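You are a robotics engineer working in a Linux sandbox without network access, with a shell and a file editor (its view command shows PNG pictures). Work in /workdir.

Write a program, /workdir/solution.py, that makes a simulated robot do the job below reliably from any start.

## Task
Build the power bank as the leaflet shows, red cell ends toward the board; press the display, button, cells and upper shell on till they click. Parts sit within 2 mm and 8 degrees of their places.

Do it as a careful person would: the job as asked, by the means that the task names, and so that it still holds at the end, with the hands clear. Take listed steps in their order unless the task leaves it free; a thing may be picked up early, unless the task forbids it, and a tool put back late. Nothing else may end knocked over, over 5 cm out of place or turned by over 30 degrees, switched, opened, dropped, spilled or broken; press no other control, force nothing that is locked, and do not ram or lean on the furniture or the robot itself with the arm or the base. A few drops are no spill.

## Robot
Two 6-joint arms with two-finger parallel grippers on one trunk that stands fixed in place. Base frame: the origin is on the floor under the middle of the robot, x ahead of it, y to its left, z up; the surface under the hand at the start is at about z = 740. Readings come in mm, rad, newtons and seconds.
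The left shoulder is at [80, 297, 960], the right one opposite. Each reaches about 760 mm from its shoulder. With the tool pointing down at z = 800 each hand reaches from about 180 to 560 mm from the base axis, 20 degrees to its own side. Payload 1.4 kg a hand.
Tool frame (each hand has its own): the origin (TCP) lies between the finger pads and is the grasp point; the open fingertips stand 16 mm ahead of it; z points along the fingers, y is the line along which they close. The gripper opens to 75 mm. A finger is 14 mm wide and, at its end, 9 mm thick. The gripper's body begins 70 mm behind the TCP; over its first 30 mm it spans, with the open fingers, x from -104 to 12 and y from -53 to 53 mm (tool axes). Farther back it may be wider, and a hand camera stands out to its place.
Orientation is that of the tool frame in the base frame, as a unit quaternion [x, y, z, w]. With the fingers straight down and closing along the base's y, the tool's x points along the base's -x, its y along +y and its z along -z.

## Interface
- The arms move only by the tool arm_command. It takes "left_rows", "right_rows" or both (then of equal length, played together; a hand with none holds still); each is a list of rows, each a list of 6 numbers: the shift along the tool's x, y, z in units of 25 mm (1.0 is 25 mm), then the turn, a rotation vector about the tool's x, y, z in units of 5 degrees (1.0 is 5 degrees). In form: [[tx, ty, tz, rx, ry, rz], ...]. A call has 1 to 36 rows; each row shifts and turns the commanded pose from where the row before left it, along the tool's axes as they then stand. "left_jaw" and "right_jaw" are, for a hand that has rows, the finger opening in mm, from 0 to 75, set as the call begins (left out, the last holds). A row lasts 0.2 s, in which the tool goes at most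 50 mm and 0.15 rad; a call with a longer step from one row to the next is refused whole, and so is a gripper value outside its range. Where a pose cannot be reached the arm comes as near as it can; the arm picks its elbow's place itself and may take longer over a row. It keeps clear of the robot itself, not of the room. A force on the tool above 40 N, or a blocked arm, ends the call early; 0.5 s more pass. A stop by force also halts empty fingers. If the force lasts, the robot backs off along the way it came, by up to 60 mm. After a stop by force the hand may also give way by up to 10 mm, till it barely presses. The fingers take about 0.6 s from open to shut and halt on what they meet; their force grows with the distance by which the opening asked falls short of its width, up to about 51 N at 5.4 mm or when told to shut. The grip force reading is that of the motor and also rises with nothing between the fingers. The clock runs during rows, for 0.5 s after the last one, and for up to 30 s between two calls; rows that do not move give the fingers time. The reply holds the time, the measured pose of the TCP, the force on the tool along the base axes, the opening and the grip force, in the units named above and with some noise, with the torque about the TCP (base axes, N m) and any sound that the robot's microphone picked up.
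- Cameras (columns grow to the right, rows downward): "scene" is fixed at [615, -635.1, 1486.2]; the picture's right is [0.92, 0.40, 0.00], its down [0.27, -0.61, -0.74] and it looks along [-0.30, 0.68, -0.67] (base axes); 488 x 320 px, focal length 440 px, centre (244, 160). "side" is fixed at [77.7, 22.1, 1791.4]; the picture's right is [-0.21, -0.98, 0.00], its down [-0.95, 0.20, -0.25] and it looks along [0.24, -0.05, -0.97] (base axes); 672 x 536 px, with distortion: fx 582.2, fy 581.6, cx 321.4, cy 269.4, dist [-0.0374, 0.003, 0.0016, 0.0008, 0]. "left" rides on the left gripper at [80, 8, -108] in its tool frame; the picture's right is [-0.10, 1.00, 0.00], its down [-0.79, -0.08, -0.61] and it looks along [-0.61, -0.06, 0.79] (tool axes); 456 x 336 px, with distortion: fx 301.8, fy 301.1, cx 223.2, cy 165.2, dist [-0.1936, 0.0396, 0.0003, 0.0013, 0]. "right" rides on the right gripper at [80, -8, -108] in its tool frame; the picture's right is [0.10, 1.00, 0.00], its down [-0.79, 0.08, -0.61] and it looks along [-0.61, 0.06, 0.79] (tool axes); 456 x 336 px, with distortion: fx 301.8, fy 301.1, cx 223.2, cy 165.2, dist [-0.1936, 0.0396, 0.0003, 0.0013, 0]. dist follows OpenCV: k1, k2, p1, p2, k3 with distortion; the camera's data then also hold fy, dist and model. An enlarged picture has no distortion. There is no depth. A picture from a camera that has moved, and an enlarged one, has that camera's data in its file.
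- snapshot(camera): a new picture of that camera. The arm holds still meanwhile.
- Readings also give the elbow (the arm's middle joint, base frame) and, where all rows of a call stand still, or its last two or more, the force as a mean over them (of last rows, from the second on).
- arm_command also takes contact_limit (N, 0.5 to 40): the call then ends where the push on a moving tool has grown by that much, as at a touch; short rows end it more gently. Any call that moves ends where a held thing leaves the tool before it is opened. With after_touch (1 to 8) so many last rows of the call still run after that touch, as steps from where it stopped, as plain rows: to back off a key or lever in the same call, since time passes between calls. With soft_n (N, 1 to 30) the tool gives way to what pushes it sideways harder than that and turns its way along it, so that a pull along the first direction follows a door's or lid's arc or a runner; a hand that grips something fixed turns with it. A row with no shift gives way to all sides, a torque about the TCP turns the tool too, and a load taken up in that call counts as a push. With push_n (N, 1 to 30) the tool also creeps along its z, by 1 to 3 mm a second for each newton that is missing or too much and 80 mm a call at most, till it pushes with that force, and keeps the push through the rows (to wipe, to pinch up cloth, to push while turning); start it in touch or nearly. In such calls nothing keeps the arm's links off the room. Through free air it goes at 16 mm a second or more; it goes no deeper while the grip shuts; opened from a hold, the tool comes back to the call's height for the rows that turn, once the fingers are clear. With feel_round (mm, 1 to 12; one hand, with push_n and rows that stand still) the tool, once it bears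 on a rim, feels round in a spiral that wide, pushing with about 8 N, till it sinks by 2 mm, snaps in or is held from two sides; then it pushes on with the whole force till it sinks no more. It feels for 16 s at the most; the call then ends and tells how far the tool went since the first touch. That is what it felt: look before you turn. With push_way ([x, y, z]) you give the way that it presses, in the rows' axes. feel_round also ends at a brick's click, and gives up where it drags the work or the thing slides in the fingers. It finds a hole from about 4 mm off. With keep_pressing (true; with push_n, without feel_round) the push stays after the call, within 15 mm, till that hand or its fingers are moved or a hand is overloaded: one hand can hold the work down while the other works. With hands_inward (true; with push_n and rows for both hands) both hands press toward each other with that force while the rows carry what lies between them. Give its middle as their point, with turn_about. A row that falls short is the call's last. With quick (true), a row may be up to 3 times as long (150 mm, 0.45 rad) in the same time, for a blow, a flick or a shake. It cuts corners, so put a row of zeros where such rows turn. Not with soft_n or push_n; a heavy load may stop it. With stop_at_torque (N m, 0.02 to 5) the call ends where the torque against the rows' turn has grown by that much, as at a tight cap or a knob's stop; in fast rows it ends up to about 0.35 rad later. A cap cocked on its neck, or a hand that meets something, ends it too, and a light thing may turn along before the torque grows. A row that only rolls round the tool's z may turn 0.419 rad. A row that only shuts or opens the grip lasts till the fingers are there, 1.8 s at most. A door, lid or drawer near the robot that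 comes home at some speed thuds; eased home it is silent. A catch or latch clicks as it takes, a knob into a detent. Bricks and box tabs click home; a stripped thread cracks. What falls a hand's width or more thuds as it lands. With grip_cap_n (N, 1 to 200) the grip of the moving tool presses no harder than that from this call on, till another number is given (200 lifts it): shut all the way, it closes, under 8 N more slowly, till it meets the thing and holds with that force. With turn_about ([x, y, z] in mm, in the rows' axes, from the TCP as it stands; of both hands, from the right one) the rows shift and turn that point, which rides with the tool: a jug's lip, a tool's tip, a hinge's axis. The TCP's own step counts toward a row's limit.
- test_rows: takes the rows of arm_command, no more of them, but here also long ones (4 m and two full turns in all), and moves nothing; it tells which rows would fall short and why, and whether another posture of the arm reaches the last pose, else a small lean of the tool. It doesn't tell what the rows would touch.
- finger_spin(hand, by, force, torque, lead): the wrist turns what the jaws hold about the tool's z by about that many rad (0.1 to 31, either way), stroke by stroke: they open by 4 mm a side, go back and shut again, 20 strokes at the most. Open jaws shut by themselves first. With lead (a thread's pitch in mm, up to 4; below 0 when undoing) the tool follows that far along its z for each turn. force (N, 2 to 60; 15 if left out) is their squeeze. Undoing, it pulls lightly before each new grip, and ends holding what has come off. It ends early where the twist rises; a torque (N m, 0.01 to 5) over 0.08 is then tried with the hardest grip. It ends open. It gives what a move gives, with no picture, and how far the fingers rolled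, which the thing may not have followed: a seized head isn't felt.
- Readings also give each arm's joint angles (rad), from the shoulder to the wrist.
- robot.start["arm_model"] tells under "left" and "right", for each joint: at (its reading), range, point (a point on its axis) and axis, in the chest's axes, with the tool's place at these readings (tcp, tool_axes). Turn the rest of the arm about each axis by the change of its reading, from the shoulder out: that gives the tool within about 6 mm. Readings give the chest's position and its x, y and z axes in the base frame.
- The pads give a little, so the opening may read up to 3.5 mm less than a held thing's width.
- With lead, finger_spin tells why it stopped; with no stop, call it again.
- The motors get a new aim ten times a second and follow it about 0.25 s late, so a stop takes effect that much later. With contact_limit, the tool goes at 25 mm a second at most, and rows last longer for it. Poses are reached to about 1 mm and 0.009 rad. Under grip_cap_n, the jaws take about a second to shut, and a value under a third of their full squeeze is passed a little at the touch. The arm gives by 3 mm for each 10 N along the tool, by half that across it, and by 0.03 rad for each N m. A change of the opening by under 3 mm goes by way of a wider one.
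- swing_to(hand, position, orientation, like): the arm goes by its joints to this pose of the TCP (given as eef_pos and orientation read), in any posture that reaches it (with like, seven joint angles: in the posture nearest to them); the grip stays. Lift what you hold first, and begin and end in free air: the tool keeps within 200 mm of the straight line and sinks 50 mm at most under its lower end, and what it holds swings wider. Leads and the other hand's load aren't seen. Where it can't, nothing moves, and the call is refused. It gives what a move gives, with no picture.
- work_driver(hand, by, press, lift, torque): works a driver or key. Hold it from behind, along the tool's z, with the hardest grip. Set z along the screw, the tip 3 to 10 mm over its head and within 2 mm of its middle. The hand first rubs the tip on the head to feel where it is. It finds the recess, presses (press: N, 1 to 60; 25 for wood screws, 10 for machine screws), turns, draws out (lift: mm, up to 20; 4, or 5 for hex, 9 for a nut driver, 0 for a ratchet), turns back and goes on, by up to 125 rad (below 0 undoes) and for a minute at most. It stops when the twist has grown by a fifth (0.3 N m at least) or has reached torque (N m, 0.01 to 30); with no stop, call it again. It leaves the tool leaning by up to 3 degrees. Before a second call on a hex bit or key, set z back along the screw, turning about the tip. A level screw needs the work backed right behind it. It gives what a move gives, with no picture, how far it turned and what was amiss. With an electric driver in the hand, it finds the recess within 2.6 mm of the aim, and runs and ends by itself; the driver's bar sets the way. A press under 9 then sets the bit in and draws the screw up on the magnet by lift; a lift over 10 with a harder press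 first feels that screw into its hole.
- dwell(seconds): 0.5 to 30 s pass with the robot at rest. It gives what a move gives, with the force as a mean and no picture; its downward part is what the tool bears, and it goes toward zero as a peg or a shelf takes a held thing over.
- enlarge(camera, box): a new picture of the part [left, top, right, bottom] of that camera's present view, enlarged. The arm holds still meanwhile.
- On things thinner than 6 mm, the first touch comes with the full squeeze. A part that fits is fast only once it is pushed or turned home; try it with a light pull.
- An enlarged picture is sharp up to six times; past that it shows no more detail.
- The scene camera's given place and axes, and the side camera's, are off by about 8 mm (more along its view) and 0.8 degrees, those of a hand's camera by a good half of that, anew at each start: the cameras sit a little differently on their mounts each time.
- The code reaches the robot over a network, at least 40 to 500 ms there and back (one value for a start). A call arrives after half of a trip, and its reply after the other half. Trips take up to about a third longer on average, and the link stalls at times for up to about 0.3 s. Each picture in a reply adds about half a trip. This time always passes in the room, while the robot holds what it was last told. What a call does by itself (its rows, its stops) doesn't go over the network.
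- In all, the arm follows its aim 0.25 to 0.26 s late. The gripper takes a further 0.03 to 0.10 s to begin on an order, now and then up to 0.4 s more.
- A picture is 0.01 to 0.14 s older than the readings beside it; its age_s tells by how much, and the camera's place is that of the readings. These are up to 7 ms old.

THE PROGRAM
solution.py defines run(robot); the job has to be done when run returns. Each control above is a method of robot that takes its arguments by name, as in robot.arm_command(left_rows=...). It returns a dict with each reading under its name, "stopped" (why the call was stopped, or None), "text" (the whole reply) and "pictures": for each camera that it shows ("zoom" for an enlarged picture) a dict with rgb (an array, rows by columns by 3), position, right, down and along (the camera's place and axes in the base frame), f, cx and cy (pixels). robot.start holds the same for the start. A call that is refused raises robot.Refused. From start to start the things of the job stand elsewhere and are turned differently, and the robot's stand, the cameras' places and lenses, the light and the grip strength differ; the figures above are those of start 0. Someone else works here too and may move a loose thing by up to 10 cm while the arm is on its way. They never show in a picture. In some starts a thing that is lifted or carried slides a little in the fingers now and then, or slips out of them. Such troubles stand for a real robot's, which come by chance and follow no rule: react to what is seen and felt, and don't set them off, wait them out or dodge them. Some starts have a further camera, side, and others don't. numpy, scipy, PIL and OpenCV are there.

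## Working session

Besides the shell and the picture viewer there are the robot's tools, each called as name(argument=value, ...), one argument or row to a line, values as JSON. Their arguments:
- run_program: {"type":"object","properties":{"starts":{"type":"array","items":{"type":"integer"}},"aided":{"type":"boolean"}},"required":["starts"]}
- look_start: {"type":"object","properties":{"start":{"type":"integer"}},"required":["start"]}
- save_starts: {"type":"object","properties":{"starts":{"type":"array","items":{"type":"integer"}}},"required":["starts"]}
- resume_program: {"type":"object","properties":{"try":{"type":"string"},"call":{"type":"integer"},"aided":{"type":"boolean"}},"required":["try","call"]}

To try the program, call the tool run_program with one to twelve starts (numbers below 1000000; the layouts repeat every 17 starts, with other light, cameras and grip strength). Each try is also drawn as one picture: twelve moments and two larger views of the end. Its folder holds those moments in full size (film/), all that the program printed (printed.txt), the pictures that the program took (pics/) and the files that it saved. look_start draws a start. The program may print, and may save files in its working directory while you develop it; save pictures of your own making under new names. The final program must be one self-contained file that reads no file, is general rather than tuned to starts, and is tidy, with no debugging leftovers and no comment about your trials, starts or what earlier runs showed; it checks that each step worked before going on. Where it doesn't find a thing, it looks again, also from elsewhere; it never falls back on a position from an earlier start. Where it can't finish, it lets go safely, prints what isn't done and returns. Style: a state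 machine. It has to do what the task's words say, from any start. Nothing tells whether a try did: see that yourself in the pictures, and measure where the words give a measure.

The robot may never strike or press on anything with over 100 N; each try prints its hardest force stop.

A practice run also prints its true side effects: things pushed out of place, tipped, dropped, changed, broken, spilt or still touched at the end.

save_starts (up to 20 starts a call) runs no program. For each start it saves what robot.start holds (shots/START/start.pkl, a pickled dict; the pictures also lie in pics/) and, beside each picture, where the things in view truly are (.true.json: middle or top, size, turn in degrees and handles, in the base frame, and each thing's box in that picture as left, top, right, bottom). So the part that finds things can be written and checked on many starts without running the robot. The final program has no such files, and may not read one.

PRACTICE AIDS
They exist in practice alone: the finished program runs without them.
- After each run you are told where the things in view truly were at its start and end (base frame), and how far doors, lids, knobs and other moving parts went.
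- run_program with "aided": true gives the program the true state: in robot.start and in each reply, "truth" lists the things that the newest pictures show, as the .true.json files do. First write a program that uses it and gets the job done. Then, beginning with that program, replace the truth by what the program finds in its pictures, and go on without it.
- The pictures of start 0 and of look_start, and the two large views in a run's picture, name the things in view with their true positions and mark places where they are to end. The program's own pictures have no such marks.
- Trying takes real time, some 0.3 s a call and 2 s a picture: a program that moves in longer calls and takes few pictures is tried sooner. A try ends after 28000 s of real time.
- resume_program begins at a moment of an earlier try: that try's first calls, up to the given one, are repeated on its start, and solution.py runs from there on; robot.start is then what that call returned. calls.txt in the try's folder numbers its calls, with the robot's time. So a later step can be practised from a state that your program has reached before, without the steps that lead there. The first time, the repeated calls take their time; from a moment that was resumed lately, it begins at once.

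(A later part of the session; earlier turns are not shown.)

```bash
cd /workdir; cat src/10_geom.py src/23_kinds.py src/50_arm.py
```

```text
import contextlib
import itertools
import math
from collections import Counter
from dataclasses import dataclass, replace

import cv2
import numpy as np
from scipy.linalg import block_diag
from scipy.spatial import ConvexHull
from scipy.spatial.transform import Rotation

# ---------------------------------------------------------------------------
# Poses: 4 x 4 matrices, in mm and rad
# ---------------------------------------------------------------------------

X, Y, Z = np.eye(3)
SAME = np.eye(4)
DEG = math.pi / 180


def rot(vector):
    return cv2.Rodrigues(np.asarray(vector, float))[0]


def rotvec(matrix):
    (xx, xy, xz), (yx, yy, yz), (zx, zy, zz) = matrix[:3, :3].tolist()
    axis, cosine = (zy - yz, xz - zx, yx - xy), xx + yy + zz - 1
    if cosine < -1.8:
        return Rotation.from_matrix(matrix[:3, :3]).as_rotvec()
    sine = math.hypot(*axis) + 1e-300
    return np.array(axis) * (math.atan2(sine, cosine) / sine)


def pose(position=(0, 0, 0), rotation=np.eye(3)):
    T = SAME.copy()
    T[:3, :3] = rotation
    T[:3, 3] = position
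    return T


def shift(x=0.0, y=0.0, z=0.0):
    return pose((x, y, z))


def turn(axis, angle):
    return pose(rotation=rot(np.asarray(axis, float) * angle))


def about(point, axis, angle):
    return pose(point) @ turn(axis, angle) @ pose(-point)


def inv(T):
    return pose(-T[:3, :3].T @ T[:3, 3], T[:3, :3].T)


def apply(T, points):
    return np.asarray(points, float) @ T[:3, :3].T + T[:3, 3]


def twist(T):
    """A pose as six numbers: its shift and its rotation vector."""
    return np.concatenate([T[:3, 3], rotvec(T)])


def untwist(six):
    return pose(six[:3], rot(six[3:]))


def unit(vector):
    return np.asarray(vector, float) / np.linalg.norm(vector)


def wrap(angle):
    return (angle + math.pi) % (2 * math.pi) - math.pi


def heading(vector):
    return math.atan2(vector[1], vector[0])


def angle_between(a, b):
    return math.acos(np.clip(unit(a) @ unit(b), -1, 1))


def rotation_onto(a, b):
    """The least rotation that takes direction a to direction b."""
    axis = np.cross(a, b)
    size = np.linalg.norm(axis)
    return rot(axis / size * angle_between(a, b)) if size > 1e-9 else np.eye(3)


def distance(A, B):
    return float(np.linalg.norm(A[:3, 3] - B[:3, 3]))


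# ---------------------------------------------------------------------------
# The parts: how they can lie, how they are held and where they belong
# ---------------------------------------------------------------------------

FINGERTIP = np.array([0.0, 0.0, 16.0])
HEEL = np.array([-50.0, 0.0, -5.0])     # the corner of the fingers' broad part
FINGER_WIDTH, FINGER_THICKNESS = 14.0, 9.0
TIP_CORNERS = FINGERTIP + np.outer(both(FINGER_WIDTH / 2), X)
HALF_TURNS = (SAME, turn(Z, math.pi))


@dataclass(eq=False)
class Grasp:
    G: np.ndarray       # the tool in the part's frame
    width: float
    fits: bool          # whether the part can go into the shell in this grasp
    cost: float
    rough: bool = False     # whether the part may turn as the fingers shut on it


def tool_on(tips, closing, way):
    """The tool's pose with the fingertips at a point."""
    return pose(tips, np.c_[np.cross(closing, way), closing, way]) @ shift(*-FINGERTIP)


def holds(tips, closing, width, cost=0.0):
    """Grasps from above, in which a part can go into the shell. The leaning ones reach farther."""
    return [Grasp(tool_on(tips, y, rot(-y * lean) @ -Z), width, True, cost + 10 * lean)
            for lean in (0, 14 * DEG, 26 * DEG) for y in (closing, -closing)]


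def pinches(point, closing, width, past=3.0, cost=0.0):
    """Grasps from all round a closing axis, with the fingertips so many mm past a point of the part."""
    ways = [rot(closing * angle) @ (X if abs(closing[2]) > 0.5 else -Z) for angle in np.arange(24) * 15 * DEG]
    return [Grasp(tool_on(point + past * way, y, way), width, False, cost) for way in ways for y in (closing, -closing)]


def down_to(level, grasps):
    """Those of these grasps that come from above, with the fingertips' lower corners brought to a level."""
    return [replace(grasp, G=shift(z=level - apply(grasp.G, TIP_CORNERS)[:, 2].min()) @ grasp.G)
            for grasp in grasps if grasp.G[2, 2] < -0.6]


@dataclass(eq=False)
class Kind:
    name: str
    solids: list
    colour: int                 # the colour by which it is sought
    grasps: list
    faces: tuple = (-Z,)        # its directions that can point down while it rests, upright first
    turns: tuple = (SAME,)      # the turns that leave it alike
    spin: int = None            # the axis about which it is round
    signs: int = None           # the colour of small signs on it that tell which way it lies
    marks: tuple = ()           # small places on its top or its foot: middle, radius and whether it is a hole
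    number: int = 1
    entry: float = 0.0          # how far over its seat it begins to touch the shell
    release: float = 0.0        # how far over its seat it is let go, at the least
    play: float = 4.0           # how far each finger can draw back from it there
    click: float = 0.0          # how hard it may be pressed for its click, in N; 0 where it has none

    def __post_init__(self):
        self.shape = Shape(self.solids)

    def face_down(self, T):
        return min(self.faces, key=lambda face: T[2, :3] @ face)

    def resting(self, face, point, yaw):
        """Its pose on a face, with its middle over a point of the surface."""
        T = turn(Z, yaw) @ pose(rotation=rotation_onto(face, -Z) if face[2] < 0.9 else rot(math.pi * X))
        middle, foot = apply(T, self.shape.middle), apply(T, self.shape.points)[:, 2].min()
        return pose(np.asarray(point) - (middle[0], middle[1], foot)) @ T


LOWER = Kind("lower shell", LOWER_SOLIDS, WHITE,
             [grasp for x in (0, -50, 50) for grasp in pinches((x, 0, 6), Y, 48.7, cost=abs(x) / 25)], signs=RED)
TORCH = Kind("torch", TORCH_SOLIDS, YELLOW,
             holds((0, 0, 11), X, 9) + holds((0, 0, 11.5), Y, 28, cost=0.3)
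             + pinches((0, 0, 8.5), X, 9) + pinches((0, 0, 8.5), Y, 28) + pinches((0, 0, 8.5), Z, 17),
             faces=(-Z, Z, X, -X, Y, -Y), entry=13, release=1.5)
BAR = Kind("contact bar", BAR_SOLIDS, BLACK,
           holds((0, 0, 10), X, 5) + holds((0, 0, 11), Y, 41, cost=0.3)
           + pinches((0, 0, 8), X, 5) + pinches((0, 0, 10), Y, 41) + pinches((0, 0, 8), Z, 16),
           faces=(-Z, Z, X), turns=HALF_TURNS, entry=11, release=1.5)
BOARD = Kind("board", BOARD_SOLIDS, GREEN,
             down_to(3.2, holds((6, 0, 0), Y, 14)) + down_to(2.4, pinches((6.5, 0, 0), Y, 14))
             + down_to(1.0, pinches((1.9, -3, 0), X, 23.4, past=12, cost=3.0)) + pinches((0, 0, 0.7), Y, 40, cost=1.0),
             faces=(-Z, Z, X), marks=tuple(((x, y, 0), 2.6, x > 0) for x in both(8) for y in both(15)),
             entry=10, release=1, play=2.5)
DISPLAY = Kind("display", DISPLAY_SOLIDS, BLUE,
               holds((0, 0, 9.8), X, 11) + holds((0, 0, 8), Y, 22, cost=0.3)
               + pinches((0, 0, 7), X, 11) + pinches((0, 0, 7), Y, 22) + pinches((0, 0, 7), Z, 14),
               faces=(-Z, Z, X, Y), turns=HALF_TURNS, entry=8, click=12)
BUTTON = Kind("button", BUTTON_SOLIDS, RED,
              holds((0, 0, 9), X, 8.9) + pinches((0, 0, 8.5), Y, 8.9),
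              faces=(-Z, Z, X), turns=tuple(turn(Z, a) for a in np.arange(12) * 30 * DEG), spin=2,
              marks=(((0, 0, 15), 2.4, False), ((0, 0, 0), 2.4, True)), entry=6, click=12)
CELL = Kind("cell", CELL_SOLIDS, PURPLE,
            holds((0, 0, -2), Y, 18.4) + pinches((0, 0, 0), Y, 18.4, 4) + pinches((0, 0, 0), X, 65, cost=0.5),
            spin=0, number=4, entry=16, release=4, play=1.8, click=18)
UPPER = Kind("upper shell", UPPER_SOLIDS, GREY,
             holds((0, 0, 7), Y, 48.3) + [grasp for x in (0, -55, 55) for grasp in pinches((x, 0, 8), Y, 48.3, cost=abs(x) / 25)],
             marks=(((69.3, 13, 16), 5.8, True), ((-69.3, -13, 16), 5.8, False)), entry=17, click=28)
KINDS = (LOWER, UPPER, BOARD, TORCH, CELL, DISPLAY, BAR, BUTTON)

# The leaflet's steps: each part with its seat in the lower shell, whose x points to the board.
STEPS = ((TORCH, shift(-85.5, 0, 2.4)), (BAR, shift(-9.4, 0, 2.3)), (BOARD, shift(76.5, 0, 5)),
         (DISPLAY, shift(69.3, -7.1, 7)), (BUTTON, shift(69.3, 13, 9.5)),
         *((CELL, shift(x, y, 11.7)) for x in (-45.1, 26.5) for y in (-11.1, 11.1)),
         (UPPER, shift(0, 0, 7.3)))


# ---------------------------------------------------------------------------
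# The arms. Joints: azimuth, shoulder, elbow, wrist pitch, wrist tilt, roll
# ---------------------------------------------------------------------------

SHOULDER = np.array([60.0, 300.0, 960.0])
SHOULDER_OUT, UPPER_ARM, FOREARM, FOREARM_BEND, WRIST_LINK = 20.0, 264.0, 252.2, 0.2402, 74.0
WRIST_IN_TOOL = np.array([-44.05, 0.0, -166.3])
JOINT_LOW = np.array([-2.4, -1.45, 0.55, -1.45, -1.4, -1.95])
JOINT_HIGH = np.array([2.4, 1.95, 2.95, 1.45, 1.4, 1.95])
USUAL_PLACE = (400.0, 300.0, 760.0)
EASY_ELBOW = 1.15     # an arm that is stretched farther is hard to steer
JOINT_DRAG = np.array([0, 0.013, 0.010, 0.010, 0, 0])
DITHER = np.array([0.02, 0, 0, 0, 0.035, 0.04])
PLAY = np.array([1.2, 1.2, 1.2, 0.005, 0.005, 0.005])
MOST_TRIM = np.array([10, 10, 14, 0.05, 0.05, 0.05])
SETTLE_DROP = 25.0
CLEAR_HEIGHT = 870.0
OPEN = 75.0


def hand_pose(position, yaw=0.0, lean=0.0):
    """Fingers down and the camera toward the robot; a lean above zero points the fingers away from the camera."""
    return pose(position) @ turn(Z, yaw) @ turn(Y, math.pi - lean)


def tool_at(joints, sign):
    azimuth, shoulder, elbow, wrist, tilt, roll = joints.tolist()
    fore, pitch = shoulder + elbow - FOREARM_BEND, shoulder + elbow + wrist
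    out = SHOULDER_OUT + UPPER_ARM * math.sin(shoulder) + FOREARM * math.sin(fore) + WRIST_LINK * math.sin(pitch)
    up = UPPER_ARM * math.cos(shoulder) + FOREARM * math.cos(fore) + WRIST_LINK * math.cos(pitch)
    axes = rot((0, 0, azimuth)) @ rot((0, pitch, 0)) @ rot((tilt, 0, 0)) @ rot((0, 0, roll))
    centre = SHOULDER * (1, sign, 1) + (out * math.cos(azimuth), out * math.sin(azimuth), up)
    return pose(centre - axes @ WRIST_IN_TOOL, axes)


def joints_for(T, sign, least_elbow=FOREARM_BEND):
    """The joints that bring the tool to a pose, or as near as the stretched arm comes; for one pose or many."""
    x, z = T[..., :3, 0], T[..., :3, 2]
    centre = T[..., :3, 3] + T[..., :3, :3] @ WRIST_IN_TOOL - SHOULDER * (1, sign, 1)
    azimuth = np.arctan2(centre[..., 1], centre[..., 0])
    c, s = np.cos(azimuth), np.sin(azimuth)
    pitch = np.arctan2(z[..., 0] * c + z[..., 1] * s, z[..., 2]) % (2 * math.pi)
    tilt = np.arcsin(np.clip(z[..., 0] * s - z[..., 1] * c, -1, 1))
    out = np.hypot(centre[..., 0], centre[..., 1]) - SHOULDER_OUT - WRIST_LINK * np.sin(pitch)
    up = centre[..., 2] - WRIST_LINK * np.cos(pitch)
    bend = np.arccos(np.clip((out ** 2 + up ** 2 - UPPER_ARM ** 2 - FOREARM ** 2) / (2 * UPPER_ARM * FOREARM), -1, 1))
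    bend = np.maximum(bend, least_elbow - FOREARM_BEND)
    shoulder = np.arctan2(out, up) - np.arctan2(FOREARM * np.sin(bend), UPPER_ARM + FOREARM * np.cos(bend))
    elbow = bend + FOREARM_BEND
    unrolled = np.stack([np.cos(pitch) * c, np.cos(pitch) * s, -np.sin(pitch)], -1)
    roll = np.arctan2((np.cross(unrolled, x) * z).sum(-1), (unrolled * x).sum(-1))
    return np.stack([azimuth, shoulder, elbow, pitch - shoulder - elbow, tilt, roll], -1)


def camera_mount(sign):
    position = np.array([80.0, 8.0 * sign, -108.0])
    along = unit(-4 * Z - position)
    right = unit(np.cross(along, Z))
    return pose(position, np.c_[right, np.cross(along, right), along])


def between(A, B, step=30.0, angle=0.12):
    """Poses on the straight way from A to B, B included."""
    way, swing = B[:3, 3] - A[:3, 3], rotvec(inv(A) @ B)
    count = max(1, math.ceil(max(np.linalg.norm(way) / step, np.linalg.norm(swing) / angle)))
    return [pose(A[:3, 3] + way * k / count, A[:3, :3] @ rot(swing * k / count)) for k in range(1, count + 1)]


class Blocked(Exception):
    """A move was stopped on its way."""


class Arm:
    """One arm with its hand camera. Its methods take true poses; `command` is what the robot has been told."""

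    def __init__(self, robot, belief, side):
        self.robot, self.belief, self.side = robot, belief, side
        self.sign = 1 if side == "left" else -1
        self.lens = robot.start["pictures"][side]
        self.size = np.array(np.shape(self.lens["rgb"])[1::-1])
        self.offsets = belief.add(np.zeros(6), [0.015, 0.018, 0.02, 0.05, 0.035, 0.045])
        self.sag = belief.add(np.zeros(4), [0.015, 0.02, 0.02, 0.025])
        # In front of the shoulder the tool is about where it is read, whatever the joints' offsets: the stand makes up for them.
        usual = joints_for(hand_pose(USUAL_PLACE), 1)
        self.stand = belief.add(-2 * Z, [2.5, 2.5, 4])
        belief.assign(self.stand, lambda: self.stand.value + (tool_at(usual, 1) - tool_at(usual + self.offsets.value, 1))[:3, 3])
        self.play = belief.add(np.eye(4), PLAY)
        self.mount = belief.add(camera_mount(self.sign), [3.5, 3.5, 5, 0.005, 0.005, 0.005])
        self.balance = self.joints = None
        self.trim = np.zeros(6)
        self.clicked = self.knows_fingers = False
        self.take(robot.start)
        self.command = tool_at(self.joints, self.sign)

    def take(self, reply):
        """Takes in a reply's readings. The farther the arm has gone, the less holds of what was known of its play."""
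        a = reply[self.side + "_joint angles"]
        joints = np.array([-self.sign * a[0], a[1], a[3], a[4], self.sign * (math.pi / 2 - a[5]), -self.sign * a[6]])
        if self.joints is not None:
            keep = math.exp(-np.linalg.norm((joints - self.joints) * (4, 4, 3, 2, 2, 1)))
            self.play.value = untwist(keep * twist(self.play.value))
            self.belief.loosen(self.play, PLAY * math.sqrt(1.08 - keep ** 2), keep)
        self.joints, self.width, self.push = joints, reply[self.side + "_width"], reply[self.side + "_force"][2]
        self.listen(reply)

    def listen(self, reply):
        heard = " ".join(line for line in reply["text"].splitlines() if line.startswith("heard"))
        self.clicked |= "snap" in heard or "click" in heard

    def bend(self, joints):
        """By how much the true joints differ from their readings."""
        _, shoulder, elbow, wrist, tilt, _ = joints.tolist()
        hand = 0.5 * math.sin(shoulder + elbow + wrist)
        fore = hand + 0.85 * math.sin(shoulder + elbow - FOREARM_BEND) - 0.7
        levers = np.array([fore + 0.9 * math.sin(shoulder) - 0.5, fore, hand, 0.3 * math.sin(tilt)])
        return self.offsets.value + np.r_[0, self.sag.value * levers, 0]

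    def pose_at(self, joints):
        """The tool's true pose at these readings, but for the play."""
        return pose(self.stand.value) @ tool_at(joints + self.bend(joints), self.sign)

    def true_joints(self, poses):
        return joints_for(pose(-self.stand.value) @ poses, self.sign)

    def pose(self):
        return self.pose_at(self.joints) @ self.play.value

    def eye(self):
        return self.pose() @ self.mount.value

    def reach_cost(self, poses):
        """Low where the arm has room to move about these poses, endless where it cannot take them."""
        joints = self.true_joints(poses)
        readings = joints - self.offsets.value
        spare = np.minimum(readings - JOINT_LOW, JOINT_HIGH - readings).min(-1)
        possible = (spare > 0) & (joints[..., 2] > JOINT_LOW[2]) & (poses[..., 1, 3] * self.sign > -140)
        stretch = np.clip((EASY_ELBOW - readings[..., 2]) / 0.16, 0, None)
        return np.where(possible, np.clip(1 - spare / 0.2, 0, 1) ** 2 + stretch ** 2, np.inf)

    def reading_for(self, T, sinking=0):
        """The read pose for a true one, with what friction takes while the tool sinks (1), rises (-1) or rests (0)."""
        joints = self.true_joints(T)
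        drag = JOINT_DRAG * np.tanh((self.true_joints(shift(z=-1) @ T) - joints) / 4e-4)
        return tool_at(joints - self.bend(joints) + sinking * drag, self.sign)

    def aim(self, T, sinking=0, lead=None):
        """The command for a true pose."""
        lead = self.trim if lead is None else lead
        command = shift(*lead[:3]) @ self.reading_for(T, sinking) @ pose(rotation=rot(lead[3:]))
        low, high = JOINT_LOW - 0.04, JOINT_HIGH + 0.04
        return tool_at(np.clip(joints_for(command, self.sign, low[2]), low, high), self.sign)

    def gets_to(self, T):
        """Whether the joints' limits let the tool come within a little of a true pose."""
        return distance(self.pose_at(joints_for(self.aim(T, 0, np.zeros(6)), self.sign)), T) < 2.5

    def lead(self):
        """How far the command lies ahead of the tool: a shift along the base's axes and a turn about the tool's."""
        read = self.reading_for(self.pose())
        return np.r_[self.command[:3, 3] - read[:3, 3], rotvec(inv(read) @ self.command)]

    def retrim(self, gain=1.0):
        """After settling, learns how far the command has to lie from where the tool is to be."""
        self.trim = np.clip(self.trim + gain * (self.lead() - self.trim), -MOST_TRIM, MOST_TRIM)

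    def rows(self, commands):
        steps = [twist(inv(A) @ B) for A, B in zip([self.command, *commands], commands)]
        return {self.side + "_rows": (steps / np.repeat([25, 5 * DEG], 3)).tolist()}

    def can_follow(self, commands, onward=None):
        """Asks whether these commands are in reach and, with a pose to go on to, the way there and the swaying on it."""
        some = commands[::-1 - len(commands) // 30][::-1]
        for T in () if onward is None else (some[-1], self.aim(onward)):
            some += [tool_at(joints_for(T, self.sign) + sway * DITHER, self.sign) for sway in (-1, 1)]
        return "every row is in reach" in self.robot.test_rows(**self.rows(some))["text"]

    def send(self, commands, **options):
        steps = []
        for T in commands:
            steps += between(steps[-1] if steps else self.command, T, 40, 0.145)
        for first in range(0, len(steps), 36):
            some = steps[first:first + 36]
            reply = self.robot.arm_command(**self.rows(some), **options)
            self.command = some[-1]
            self.take(reply)
            if reply["stopped"] or "out of reach" in reply["text"]:
                raise Blocked(f"the {self.side} arm was stopped: {reply['stopped'] or 'out of reach'}")

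    def swing(self, T):
        """Goes to a pose in free air by the joints; the command is then known exactly again."""
        command = self.aim(T)
        self.take(self.robot.swing_to(hand=self.side, position=command[:3, 3].tolist(),
                                      orientation=Rotation.from_matrix(command[:3, :3]).as_quat().tolist()))
        self.command = command

    def back_off(self):
        """After a stop, at which the robot has changed its command: gets clear and finds the command again."""
        outward = unit((self.pose()[:3, 3] - SHOULDER * (1, self.sign, 1)) * (1, 1, 0))
        rise = np.clip(CLEAR_HEIGHT - self.pose()[2, 3], 0, 60)
        for way in (rise * Z, 30 * (X + Z), 30 * (outward + Z), 30 * (Z - outward), 40 * X):
            self.command = tool_at(self.joints, self.sign)
            with contextlib.suppress(Blocked):
                self.send([shift(*way * share) @ self.command for share in (0.1, 0.3, 0.6, 1, 1)])
            with contextlib.suppress(self.robot.Refused):
                return self.swing(self.pose())

    def settle(self, T):
        """Comes down onto a pose, swaying less and less, so that friction leaves the arm alike each time.

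        Like all fine moves, it ends with the strain taken off the joints, which would else creep on.
        """
        rests = 1 - np.arange(25) / 24
        sinking = [joints_for(self.aim(shift(z=SETTLE_DROP * rest) @ T, 1), self.sign) for rest in rests]
        sways = [tool_at(joints + DITHER * rests[k] * (-1) ** (k // 2), self.sign) for k, joints in enumerate(sinking)]
        self.send(sways + 2 * sways[-1:] + [self.aim(T)])

    def move_down(self, depth, step=2.5):
        """Goes on straight down from a settled pose, or, for a depth below zero, straight up."""
        here, lead = self.pose(), self.lead()
        goal = shift(z=-depth) @ here
        path = [self.aim(T, math.copysign(1, depth), lead) for T in [here] + between(here, goal, step)]
        self.send(path + 2 * path[-1:] + [self.aim(goal, 0, lead)])

    def lower_to(self, height):
        """Goes down till the tool is at this height or something holds it back; gives the mm that are left."""
        top, sent = self.pose()[2, 3], 0.0
        friction = max(np.linalg.norm(self.pose()[:2, 3] - SHOULDER[:2] * (1, self.sign)) / 50, 8)
        while (left := self.pose()[2, 3] - height) > 0.8 and sent - (top - height - left) < friction:
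            step = left - 2 if left > 6 else max(left, 1.5)
            self.move_down(step)
            sent += step
        return left

    def lift_to(self, height):
        """Goes straight up till the tool is at least at this height."""
        for _ in range(3):
            if (left := height - self.pose()[2, 3]) > 0:
                self.move_down(-left - 6, 4)

    def press(self, force, lowest):
        """Pushes down till a click is heard, the force is reached or the tool has sunk too far; then eases off."""
        lead = self.lead()
        command = self.aim(self.pose(), 1, lead)
        for depth in np.arange(3, 3 * force, 3):
            if self.clicked or self.push > force or self.pose()[2, 3] < lowest:
                break
            self.send([shift(z=-depth) @ command] * 2)
        self.send(between(self.command, self.aim(self.pose(), 0, lead), 8))

    def jaws(self, width, force=200):
        self.send([self.command], **{self.side + "_jaw": float(np.clip(width, 0, OPEN))}, grip_cap_n=force)

    def pixels(self, points):
        """Where points lie in the camera's own, distorted view, in shares of its width and height."""
        local = apply(inv(self.eye()), points)
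        flat = np.clip(local[:, :2] / np.maximum(local[:, 2:], 20), -1, 1)
        square = (flat ** 2).sum(1, keepdims=True)
        k1, k2 = self.lens.get("dist", np.zeros(2))[:2]
        return ((self.lens["cx"], self.lens["cy"]) + self.lens["f"] * flat * (1 + k1 * square + k2 * square ** 2)) / self.size

    def picture(self, points=None, margin=0.0):
        """A new picture, enlarged so far that it just shows these points and so many mm about them."""
        middle, share = np.full(2, 0.5), 1.0
        if points is not None:
            pad = margin * self.lens["f"] / max(np.median(apply(inv(self.eye()), points)[:, 2]), 20) / self.size
            low, high = np.clip(self.pixels(points).min(0) - pad, 0, 1), np.clip(self.pixels(points).max(0) + pad, 0, 1)
            share = max((high - low).max(), 0.2)
            middle = np.clip((low + high) / 2, share / 2, 1 - share / 2)
        frame = np.rint(np.r_[(middle - share / 2) * self.size, (middle + share / 2) * self.size]).astype(int)
        reply = self.robot.enlarge(camera=self.side, box=frame.tolist())
        self.listen(reply)
        data = reply["pictures"]["zoom"]
        if self.balance is None:
            self.balance = bench_tone(data["rgb"])
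        return Picture(data, USUAL_BENCH_TONE if self.balance is None else self.balance, self.eye())
```

```bash
cd /workdir; cat src/60_world.py src/70_room.py src/22_models.py
```

```text
# ---------------------------------------------------------------------------
# The things on the bench
# ---------------------------------------------------------------------------

BENCH_TOP, MAT_THICKNESS = 740.0, 3.0
FINGER_SHAPES = [Shape([(UNKNOWN, points) for _, points in finger_solids(0) if points[:, 1].mean() * sign > 0])
                 for sign in (1, -1)]
GRIPPER_BODY = Shape([box(UNKNOWN, (-104, 15), both(60), (-100, -58))])


def hand_shapes(arm):
    hand = arm.pose()
    return [(GRIPPER_BODY, hand)] + [(shape, hand @ shift(y=sign * arm.width / 2))
                                     for shape, sign in zip(FINGER_SHAPES, (1, -1))]


@dataclass
class Ground:
    """What a thing rests on: how far that rises over the bench, and the doubt in its height and its slope."""
    rise: float = 0.0
    mm: float = 0.3
    slope: float = 0.004


class Thing:
    """A part. Its node is its pose on the bench, or in the frame of the arm or the shell that carries it."""

    def __init__(self, kind, belief):
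        self.kind, self.belief = kind, belief
        self.node = belief.add(SAME, np.zeros(6))
        self.carrier = None
        self.known = self.confirmed = False

    def pose(self):
        return self.node.value if self.carrier is None else self.carrier.pose() @ self.node.value

    def middle(self):
        return apply(self.pose(), self.kind.shape.middle)

    def points(self):
        return apply(self.pose(), self.kind.shape.points)

    def hand_to(self, carrier):
        self.belief.assign(self.node, self.pose if carrier is None else lambda: inv(carrier.pose()) @ self.pose())
        self.carrier = carrier

    def grip(self, arm, grasp):
        """Takes in that the fingers have shut on it, and so drawn it square between them."""
        if grasp.rough:
            return self.swing_into(arm)
        self.hand_to(arm)
        across = np.abs(grasp.G[:3, 1])
        self.belief.loosen(self.node, np.r_[0.4 + 3 * across, 0.15 - 0.13 * across])

        def off_centre():
            D = self.node.value @ grasp.G
            return np.array([apply(D, FINGERTIP)[1], D[1, 0], D[1, 2]])

        self.belief.observe(off_centre, np.diag(np.array([0.15, 0.008, 0.015]) ** -2))

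    def swing_into(self, arm):
        """Takes in that the fingers have turned it on the bench till it was as narrow as their opening."""
        tips, closing = apply(arm.pose(), FINGERTIP), arm.pose()[:3, 1]

        def across(angle):
            return (apply(about(tips, Z, angle), self.points()) - tips) @ closing

        angle = min(np.arange(-90, 91) * DEG, key=lambda angle: abs(np.ptp(across(angle)) - arm.width) + 4 * abs(angle))
        moved = pose(-closing * (across(angle).min() + across(angle).max()) / 2) @ about(tips, Z, angle)
        self.belief.assign(self.node, lambda: moved @ self.node.value)
        self.hand_to(arm)
        self.loosen(4, 0.15, 1)

    def slack(self, mm, angle, off_plane=0.1):
        """The covariance of its sliding and turning so far between the pads or on the bench, and a share of it off them."""
        normal = self.node.value[1 if isinstance(self.carrier, Arm) else 2, :3]
        along = np.outer(normal, normal)
        plane, visible = np.eye(3) - along, np.diag([float(axis != self.kind.spin) for axis in range(3)])
        motion = block_diag(mm * (plane + off_plane * along), angle * visible @ (along + off_plane * plane))
        motion[:3] += np.cross(self.kind.shape.middle, motion[3:].T).T
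        return motion @ motion.T

    def loosen(self, *amounts):
        self.belief.loosen(self.node, self.slack(*amounts))

    def put(self, T, carrier=None, sigma=(20, 20, 20, 0.25, 0.25, 0.25)):
        """Forgets where it was and takes it to be about here."""
        self.carrier, self.known, self.node.value = carrier, True, T
        self.belief.loosen(self.node, sigma, keep=0)

    def rest(self, ground):
        """Takes in that it rests on some ground, but not in what is plainly seen to be otherwise."""
        face, points = self.kind.face_down(self.pose()), self.kind.shape.points
        foot = self.kind.shape.middle + face * ((points - self.kind.shape.middle) @ face).max()
        level = np.array([axis for axis in np.eye(3) if abs(axis @ face) < 0.5])
        sigma = np.array([ground.slope, ground.slope, ground.mm])
        if self.kind.spin is not None and not face[self.kind.spin]:
            sigma[:2][level[:, self.kind.spin] == 0] = 0.004

        def error():
            return np.r_[level @ self.pose()[2, :3], apply(self.pose(), foot)[2] - BENCH_TOP - ground.rise]

        odd = error() ** 2 > 9 * (self.belief.spread(error).diagonal() + sigma ** 2)
        self.belief.observe(error, np.diag(1 / (sigma ** 2 + odd * error() ** 2)))


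class World:
    def __init__(self, robot):
        self.belief = Belief()
        self.arms = [Arm(robot, self.belief, side) for side in ("left", "right")]
        self.things = [Thing(kind, self.belief) for kind in KINDS for _ in range(kind.number)]
        self.shell = self.things[0]
        self.seated = {}    # the things that sit in their seats, by the number of their step

    def riders(self, carrier):
        return [thing for thing in self.things if thing.known and thing.carrier is carrier]

    def loose(self, kind):
        return [thing for thing in self.things if thing.kind is kind and thing not in self.seated.values()]

    def whole_shape(self, thing):
        """A thing's shape, with all that sits in it."""
        added = [(colour, apply(rider.node.value, points)) for rider in self.seated.values() if rider.carrier is thing
                 for colour, points in rider.kind.solids]
        return Shape(thing.kind.solids + added) if added else thing.kind.shape

    def scene(self, arm, without=None):
        """What may hide a thing from an arm's camera, or show behind it."""
        gone = [without, *(self.seated.values() if without is self.shell or not self.shell.known else ())]
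        return hand_shapes(arm) + [(thing.kind.shape, thing.pose()) for thing in self.things
                                   if thing.known and thing not in gone]

    def take_in(self, arm, thing, picture, fit):
        back = inv(fit.T) @ picture.eye
        self.belief.observe(lambda: twist(back @ inv(arm.eye()) @ thing.pose()), fit.information, fit.pull)
        picture.eye = arm.eye()

    def find_fingers(self, arm, picture):
        """Learns from the fingers how the camera sits on the hand."""
        shape, picture.eye = Shape(finger_solids(arm.width)), arm.mount.value
        spread = self.belief.spread(lambda: inv(arm.mount.value))
        reach = picture.f / 130 * (1 + 2.5 * math.sqrt(spread[1, 1]))
        fit = fit_shape(picture, shape, slide_shape(picture, shape, SAME, (), reach), SAME, spread)
        if fit.support > 0.5:
            back = inv(fit.T) @ picture.eye
            self.belief.observe(lambda: twist(back @ inv(arm.mount.value)), fit.information, fit.pull)
        picture.eye = arm.eye()
        return fit.support > 0.5

    def doubt(self, arm, thing):
        """The covariance of a thing's pose as an arm's camera sees it."""
        return self.belief.spread(lambda: inv(arm.eye()) @ thing.pose())

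    def measure(self, arm, thing, picture, slack, veils=()):
        """Seeks a thing in a picture where it should be, then up to `slack` mm from there; tells whether it is found."""
        picture.eye = arm.eye()
        shape, T, others = self.whole_shape(thing), thing.pose(), [*self.scene(arm, thing), *veils]
        spread = self.doubt(arm, thing)

        def seek(mm):
            loose = spread + thing.slack(mm, min(mm / shape.reach, 0.2))
            reach = 2.5 * picture.scale(thing.middle()) * math.sqrt(loose.diagonal()[:3].max())
            return fit_shape(picture, shape, slide_shape(picture, shape, T, others, reach), T, loose, others)

        fit = seek(0.7)
        if fit.support < 0.85:
            fit = max((fit.support + 0.08, 0, fit), *((wide.support, 1, wide) for wide in [seek(slack / 2)]))[2]
        if fit.support < 0.5 or fit.count < (7 if fit.support > 0.8 else 15):
            return False
        stray = twist(inv(T) @ fit.T)
        if stray @ np.linalg.solve(np.eye(6) + fit.information @ spread, fit.information @ stray) > 20:
            moved = np.linalg.norm(apply(fit.T, shape.middle) - apply(T, shape.middle))
            thing.loosen(0.3 + moved, 0.005 + np.linalg.norm(stray[3:]))
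        self.take_in(arm, thing, picture, fit)
        return True

    def see(self, arm, thing, slack=6.0, points=None):
        """Measures a thing in a new picture of it, or of these points."""
        margin = 3 + slack + 2 * math.sqrt(self.doubt(arm, thing).diagonal()[:3].max())
        return self.measure(arm, thing, arm.picture(thing.points() if points is None else points, margin), slack)

    def seat_error(self, arm, thing, seat):
        """How far from its seat a part shows, in mm across the line of sight; endless where it does not show there."""
        shape = thing.kind.shape
        veil = Shape([box(UNKNOWN, *zip(shape.low - 2, shape.high + 2))])
        thing.put(seat, self.shell, np.zeros(6))
        picture = arm.picture(thing.points(), 26)
        if thing.kind is not UPPER and not self.measure(arm, self.shell, picture, 6, [(veil, thing.pose())]):
            return math.inf
        T, others, scale = thing.pose(), self.scene(arm, thing), picture.scale(thing.middle())
        fits = [fit_shape(picture, shape, start, T, thing.slack(mm, 0.03 * mm, 1), others)
                for start, mm in ((T, 1.2), (slide_shape(picture, shape, T, others, 7 * scale), 4))]
        fit = fits[fits[1].support > fits[0].support + 0.1]
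        thing.loosen(3, 0.1, 1)
        if fit.support < 0.45:
            return math.inf
        self.take_in(arm, thing, picture, fit)
        moved = picture.project(apply(fit.T, shape.points)) - picture.project(apply(T, shape.points))
        return float(np.linalg.norm(moved, axis=1).max() / scale)


# ---------------------------------------------------------------------------
# The room about the hands: a map of heights
# ---------------------------------------------------------------------------

GRID = 2.0
HOVER = 7.0     # how far the hand keeps over what it is not to touch
MAP_X, MAP_Y = np.arange(0, 900, GRID), np.arange(-640, 640, GRID)
MAP_CELLS = np.stack(np.meshgrid(MAP_X, MAP_Y, indexing="ij"), -1)
BEAM_FRONT, BEAM_TOP, TRUNK_FRONT, COLUMN_RADIUS, COLUMN_TOP = 175.0, 870.0, 70.0, 90.0, 1050.0


def cells_of(points):
    rows = np.clip(((points[..., 0] - MAP_X[0]) / GRID + 0.5).astype(np.int32), 0, len(MAP_X) - 1)
    return rows, np.clip(((points[..., 1] - MAP_Y[0]) / GRID + 0.5).astype(np.int32), 0, len(MAP_Y) - 1)


def disc(radius):
    return cv2.getStructuringElement(cv2.MORPH_ELLIPSE, (2 * round(radius / GRID) + 1,) * 2)


def largest_outline(mask):
    """The convex outline of the largest patch in a mask."""
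    outlines = cv2.findContours(mask, cv2.RETR_EXTERNAL, cv2.CHAIN_APPROX_SIMPLE)[0]
    return cv2.convexHull(max(outlines, key=cv2.contourArea, default=np.zeros((1, 1, 2), np.int32)))


def finger_points(width):
    """Points on both fingers' faces, close together at the tips."""
    points = []
    for z in (16, 12, 8, 3, -5, -24, -52):
        back = np.interp(z, (-52, HEEL[2], 3, 13), (-66, HEEL[0], -16, -FINGER_WIDTH / 2))
        thick = np.interp(z, (-66, -14), (31, FINGER_THICKNESS))
        for x in np.linspace(back, FINGER_WIDTH / 2, 4 if z > 0 else 8):
            points += [(x, sign * (width / 2 + y), z) for sign in (1, -1) for y in (0, thick)]
    return np.array(points)


BODY_POINTS = np.array([(x, y, z) for z in (-70, -100, -170) for x in np.linspace(-104, 12, 6)
                        for y in np.linspace(-53, 53, 5) if z == -70 or x in (-104, 12) or abs(y) == 53])
OPEN_TIPS = FINGERTIP + box(0, both(FINGER_WIDTH / 2), both(25), (0,))[1]
CAMERA_POINTS = np.vstack([apply(camera_mount(sign), box(0, both(13), both(13), (-24, 1))[1]) for sign in (1, -1)])


class Room:
    """Where the hand cameras have seen bare bench or mat. All else behind it or beyond its far edges counts as tall."""

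    def __init__(self):
        self.views, self.drawn = [], False
        self.bench, self.beneath = np.zeros((2, *MAP_CELLS.shape[:2]), bool)
        self.ground = np.full(MAP_CELLS.shape[:2], BENCH_TOP, np.float32)
        self.inside = np.full(MAP_CELLS.shape[:2], -100, np.float32)

    def add(self, arm, picture):
        """Keeps a picture, with the readings from which its camera's pose follows."""
        label = np.select([picture.covered(hand_shapes(arm), 9), picture.suits(BENCH) > 0.1, picture.suits(MAT) > 0.1], [0, 1, 2])
        self.views.append((arm, arm.joints, picture, np.uint8(label)))

    def draw(self, things):
        """Draws the map anew. What lies under these things counts as bench."""
        self.beneath |= Clearance(self, things).wide > BENCH_TOP + MAT_THICKNESS
        cells = np.dstack([MAP_CELLS, np.full(MAP_CELLS.shape[:2], BENCH_TOP)])
        seen = np.zeros((3, *MAP_CELLS.shape[:2]), bool)
        for arm, joints, picture, label in self.views:
            picture.eye = arm.pose_at(joints) @ arm.mount.value
            found = cv2.remap(label, np.float32(picture.project(cells)), None, cv2.INTER_NEAREST)
            seen |= found == np.arange(3)[:, None, None]
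        bench, mat = (cv2.morphologyEx(np.uint8(mask), cv2.MORPH_OPEN, disc(8)) for mask in seen[1:])
        mat = cv2.fillConvexPoly(np.zeros_like(mat), largest_outline(cv2.morphologyEx(mat, cv2.MORPH_CLOSE, disc(16))), 1)
        free = cv2.morphologyEx(bench | mat, cv2.MORPH_CLOSE, disc(44))
        under = self.beneath & cv2.fillConvexPoly(np.zeros_like(free), largest_outline(free), 1)
        bench, free = bench | under, free | under
        behind = free[cells_of(MAP_CELLS * np.linspace(0.3, 1, 40)[:, None, None, None])].any(0)
        corners = MAP_CELLS[tuple(cv2.approxPolyDP(largest_outline(free), 3, True)[:, 0].T[::-1])]
        for a, b in zip(corners, np.roll(corners, 1, 0)):
            outward = np.array([b[1] - a[1], a[0] - b[0]])
            outward *= np.sign(outward @ (a - corners.mean(0)))
            if np.linalg.norm(outward) > 80 and outward @ a > 0:
                behind |= MAP_CELLS @ outward > a @ outward
        tall = cv2.morphologyEx(np.uint8(behind & (free == 0)), cv2.MORPH_OPEN, disc(16))
        self.inside = GRID * (cv2.distanceTransform(tall, cv2.DIST_L2, 5) - cv2.distanceTransform(1 - tall, cv2.DIST_L2, 5))
        self.drawn = True
        self.bench = (cv2.erode(bench, disc(8)) > 0) & (cv2.dilate(mat, disc(8)) == 0) & (cv2.erode(free, disc(24)) > 0)
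        self.ground = np.float32(BENCH_TOP + MAT_THICKNESS * cv2.erode(mat, disc(6)))


class Clearance:
    """Rates hand poses against the room and some things in it."""

    def __init__(self, room, things):
        self.room = room
        tops, solids = np.zeros_like(room.ground), []
        for thing in things:
            T = thing.pose()
            solids += [apply(T, points) for _, points in thing.kind.solids]
        for points in sorted(solids, key=lambda points: points[:, 2].max()):
            cv2.fillConvexPoly(tops, cv2.convexHull(np.stack(cells_of(points)[::-1], -1)), points[:, 2].max())
        self.tops, self.near, self.about = tops, cv2.dilate(tops, disc(2)), cv2.dilate(tops, disc(8))
        self.wide = np.maximum(cv2.dilate(tops, disc(12)) + HOVER, room.ground)

    def body_cost(self, poses, load=OPEN_TIPS):
        """The cost of how near the gripper's body, its camera and a load come to the bench, the robot and tall things.

        Tall things may lean back, as a card that stands there does, so a high point may reach over them at a price.
        """
        points = np.vstack([CAMERA_POINTS, BODY_POINTS, load]) @ poses[:, :3, :3].transpose(0, 2, 1) + poses[:, None, :3, 3]
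        where, height = cells_of(points), points[..., 2] - BENCH_TOP
        inside = self.room.inside[where]
        low = (points[..., 2] - self.wide[where])[:, :points.shape[1] - len(load)].min(1)
        fouls = np.maximum((inside - 0.33 * height + 8).max(1), 1 - low)
        x, y, z = np.moveaxis(points, -1, 0)
        column = np.maximum(COLUMN_RADIUS - np.hypot(x - SHOULDER[0], np.abs(y) - SHOULDER[1]), TRUNK_FRONT - x)
        robot = np.maximum(np.minimum(BEAM_FRONT - x, BEAM_TOP - z), np.minimum(column, COLUMN_TOP - z)).max(1)
        fouls = np.maximum(fouls, robot)
        return (np.where(fouls > 0, 50 + fouls, 0) + np.clip(inside.max(1) + 25, 0, None) / 15
                + np.clip(3 - low / 4, 0, 3) + np.clip(4 + robot / 5, 0, 4))

    def finger_cost(self, poses, width):
        """The cost of how near the fingers come to other things while they open from this width."""
        cost = 0.0
        for play, tops, price in ((5, self.tops, 8.0), (9, self.tops, 3.0), (9, self.near, 3.0), (16, self.about, 0.5)):
            points = finger_points(min(width + play, OPEN)) @ poses[:, :3, :3].transpose(0, 2, 1) + poses[:, None, :3, 3]
            cost = cost + price * (points[..., 2] < tops[cells_of(points)] + 2).sum(1) ** 0.25
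        return cost

    def play(self, T, width):
        """How much wider than a part the fingers can be on their way down to it."""
        for play, tops in ((18, self.about), (13, self.about), (9, self.near)):
            points = apply(T, np.vstack([finger_points(width + more) for more in (6, play + 2)]))
            if (points[:, 2] > tops[cells_of(points)] + 2).all():
                return play
        return 6

    def lift(self, T, width):
        """How far a hand has to rise from a pose to hover over all things, with its fingers at any opening up to this."""
        points = apply(T, np.vstack([finger_points(opening) for opening in np.linspace(0, min(width, OPEN), 4)]))
        return float((self.wide[cells_of(points)] - points[:, 2]).max())

    def cost(self, arm, poses, width):
        cost = arm.reach_cost(poses) + 2 * (1 + poses[:, 2, 2])
        cost += arm.reach_cost(shift(z=20) @ poses) + np.minimum(arm.reach_cost(shift(z=50) @ poses), 3)
        some = np.flatnonzero(np.isfinite(cost))
        for part in np.array_split(some, 1 + len(some) // 2000):
            cost[part] += self.body_cost(poses[part]) + self.finger_cost(poses[part], width)
        return cost


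# ---------------------------------------------------------------------------
# The shapes of the parts and the fingers. A part's origin is the middle of its foot; a cell's is its centre.
# ---------------------------------------------------------------------------

def wall(solid, axis, sign, inner):
    """What is left of a solid on one side of an axis, from `inner` outward."""
    colour, points = solid
    points = points[points[:, axis] * sign > 0]
    points[:, axis] = sign * np.maximum(points[:, axis] * sign, inner)
    return colour, points


def lower_solids():
    """An open tray with a lip, ribs, pins and polarity signs. Its outer skin may show in any colour."""
    floor, inside = 2.54, 20.48
    rim = rounded(WHITE, both(94), both(24.35), (floor - 0.5, 7.27), 3.72, top=0.3)
    skin = rounded(UNKNOWN, both(94.05), both(24.4), (floor - 0.5, 6.27), 3.72)
    solids = [rounded(WHITE, both(94), both(24.35), (0, floor), 3.72, bottom=0.8)]
    for s in (-1, 1):
        solids += [wall(rim, 1, s, inside), wall(rim, 0, s, 90.4),
                   roofed(WHITE, both(91.91), (s * inside, s * 22.37), (floor, 11.54), both(91.91), (s * 21.2, s * 22.02), 1.5)]
        solids += [roofed(WHITE, (s * 90.4, s * 91.91), y, (floor, 11.54), (s * 90.99, s * 91.56), y, 1.5)
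                   for y in ((-7.8, -22.37), (7.8, 22.37))]
    solids.append(rounded(UNKNOWN, both(94.05), both(24.4), (-0.05, floor - 0.1), 3.72, bottom=0.8))
    for s in (-1, 1):
        solids += [wall(skin, 1, s, inside + 1), wall(skin, 0, s, 91.4)]
    solids += [roofed(WHITE, both(1.2, x), both(inside), (floor, 15.08), both(0.2, x), both(inside), 2) for x in (-79.4, 61)]
    solids += [roofed(WHITE, x, both(1), (floor, 12), x, both(0.15), 1.5) for x in ((-79.4, -12.4), (-6.4, 61))]
    solids.append(box(WHITE, (61, 90.4), both(inside), (floor, 5)))
    for s in (-1, 1):
        solids += [box(WHITE, (-90.4, -79.4), (s * 14.6, s * inside), (floor, 10)),
                   lathe(WHITE, [(5, 1.8), (8, 1.8), (10, 0.5)], (84.5, s * 15), sides=8)]
    for y in both(11.08):
        ink = (floor, floor + 0.05)
        solids += [box(BLACK, both(1.45, x), both(5.46, y), ink) for x in (-69.12, 2.66)]
        solids += [box(RED, both(a, x), both(b, y), ink) for x in (-23.13, 48.66) for a, b in ((1.65, 5.94), (5.94, 1.65))]
    return solids


def finger_solids(width):
    """Each finger as its pad, its tip and its root."""
    def section(sign, z, inner, outer, bevel=0.0, margin=0.0):
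        front, back = 6.5 + 0.013 * (16 - z) + margin, -4.46 - 0.907 * (16 - z) - margin
        return [(x, sign * (width / 2 + y), z) for x, y in ((front, inner), (front - bevel, outer), (back, inner), (back + 2, outer))]

    pad = (15.81, 0, 0.92), (2.26, 0, 1.92), (-11.57, 0.83, 2.92)
    tip = (16, 1.64, 2.62, 0.3), (15.15, 0.82, 3.19, 0.6), (-11.57, 1.92, 7.74, 0.6)
    root = (-10.07, 0, 8.24, 0, 0.5), (-66, 0, 31, 0, 2)
    return [(colour, np.vstack([section(sign, *cut) for cut in cuts]))
            for sign in (-1, 1) for colour, cuts in ((FINGER, pad), (FINGER, tip), (UNKNOWN, root))]


LOWER_SOLIDS = lower_solids()
TORCH_SOLIDS = [rounded(YELLOW, both(4.48), both(13.99), (0, 17.08), 0.76, top=0.46, bottom=0.46),
                box(WHITE, (-4.53, -0.53), both(7.07), (3.42, 17.13))]
BAR_SOLIDS = [rounded(BLACK, both(2.5), both(20.48), (0, 16.05), 0.3),
              *(box(METAL, both(2.53), (s * 5.17, s * 17.31), (2.92, 16.08)) for s in (-1, 1))]
BOARD_SOLIDS = [box(GREEN, both(13.57), both(19.94), (0, 1.38)),
                box(METAL, (0.08, 13.6), both(6.96), (1.38, 8.17)),
                roofed(BLACK, both(2.55, -7.22), both(8, -6.94), (1.38, 5.25), both(1.82, -7.22), both(7.28, -6.94), 1.06),
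                box(METAL, both(3.47, -7.17), both(3.47, 13.02), (1.38, 3.99)),
                lathe(BLACK, [(3.99, 1.96), (6.57, 1.96), (8.16, 1.15)], (-7.17, 13.02), sides=10),
                box(UNKNOWN, (12.6, 13.65), both(6.46), (1.88, 7.67)),
                *(box(UNKNOWN, both(2.3, 8), both(2.3, y), (0.38, 1.43)) for y in both(15))]
DISPLAY_SOLIDS = [rounded(BLACK, both(5.49), both(10.94), (0, 14.11), 0.76),
                  box(BLUE, both(4.63), both(9.5), (13.11, 14.23))]
BUTTON_SOLIDS = [lathe(RED, [(0, 4.44), (14.51, 4.44), (15.05, 3.9)])]
CELL_SOLIDS = [lathe(PURPLE, [(-32.5, 8.47), (-31.74, 9.23), (21.09, 9.23)], axis=0),
               lathe(RED, [(21.09, 9.23), (31.5, 9.23), (32.26, 8.47)], axis=0),
               lathe(METAL, [(-32.6, 6.16), (-31.5, 6.16)], axis=0, sides=16),
               lathe(METAL, [(31.26, 7.12), (32.36, 7.12)], axis=0, sides=16)]
UPPER_SOLIDS = [rounded(GREY, both(94), both(24.12), (0, 16.13), 3.62, bottom=0.24),
                lathe(HOLE, [(15.1, 5.8), (16.18, 5.8)], (69.3, 13), sides=20),
                box(HOLE, both(4.6, 69.3), both(10, -7.5), (15.1, 16.18))]
```

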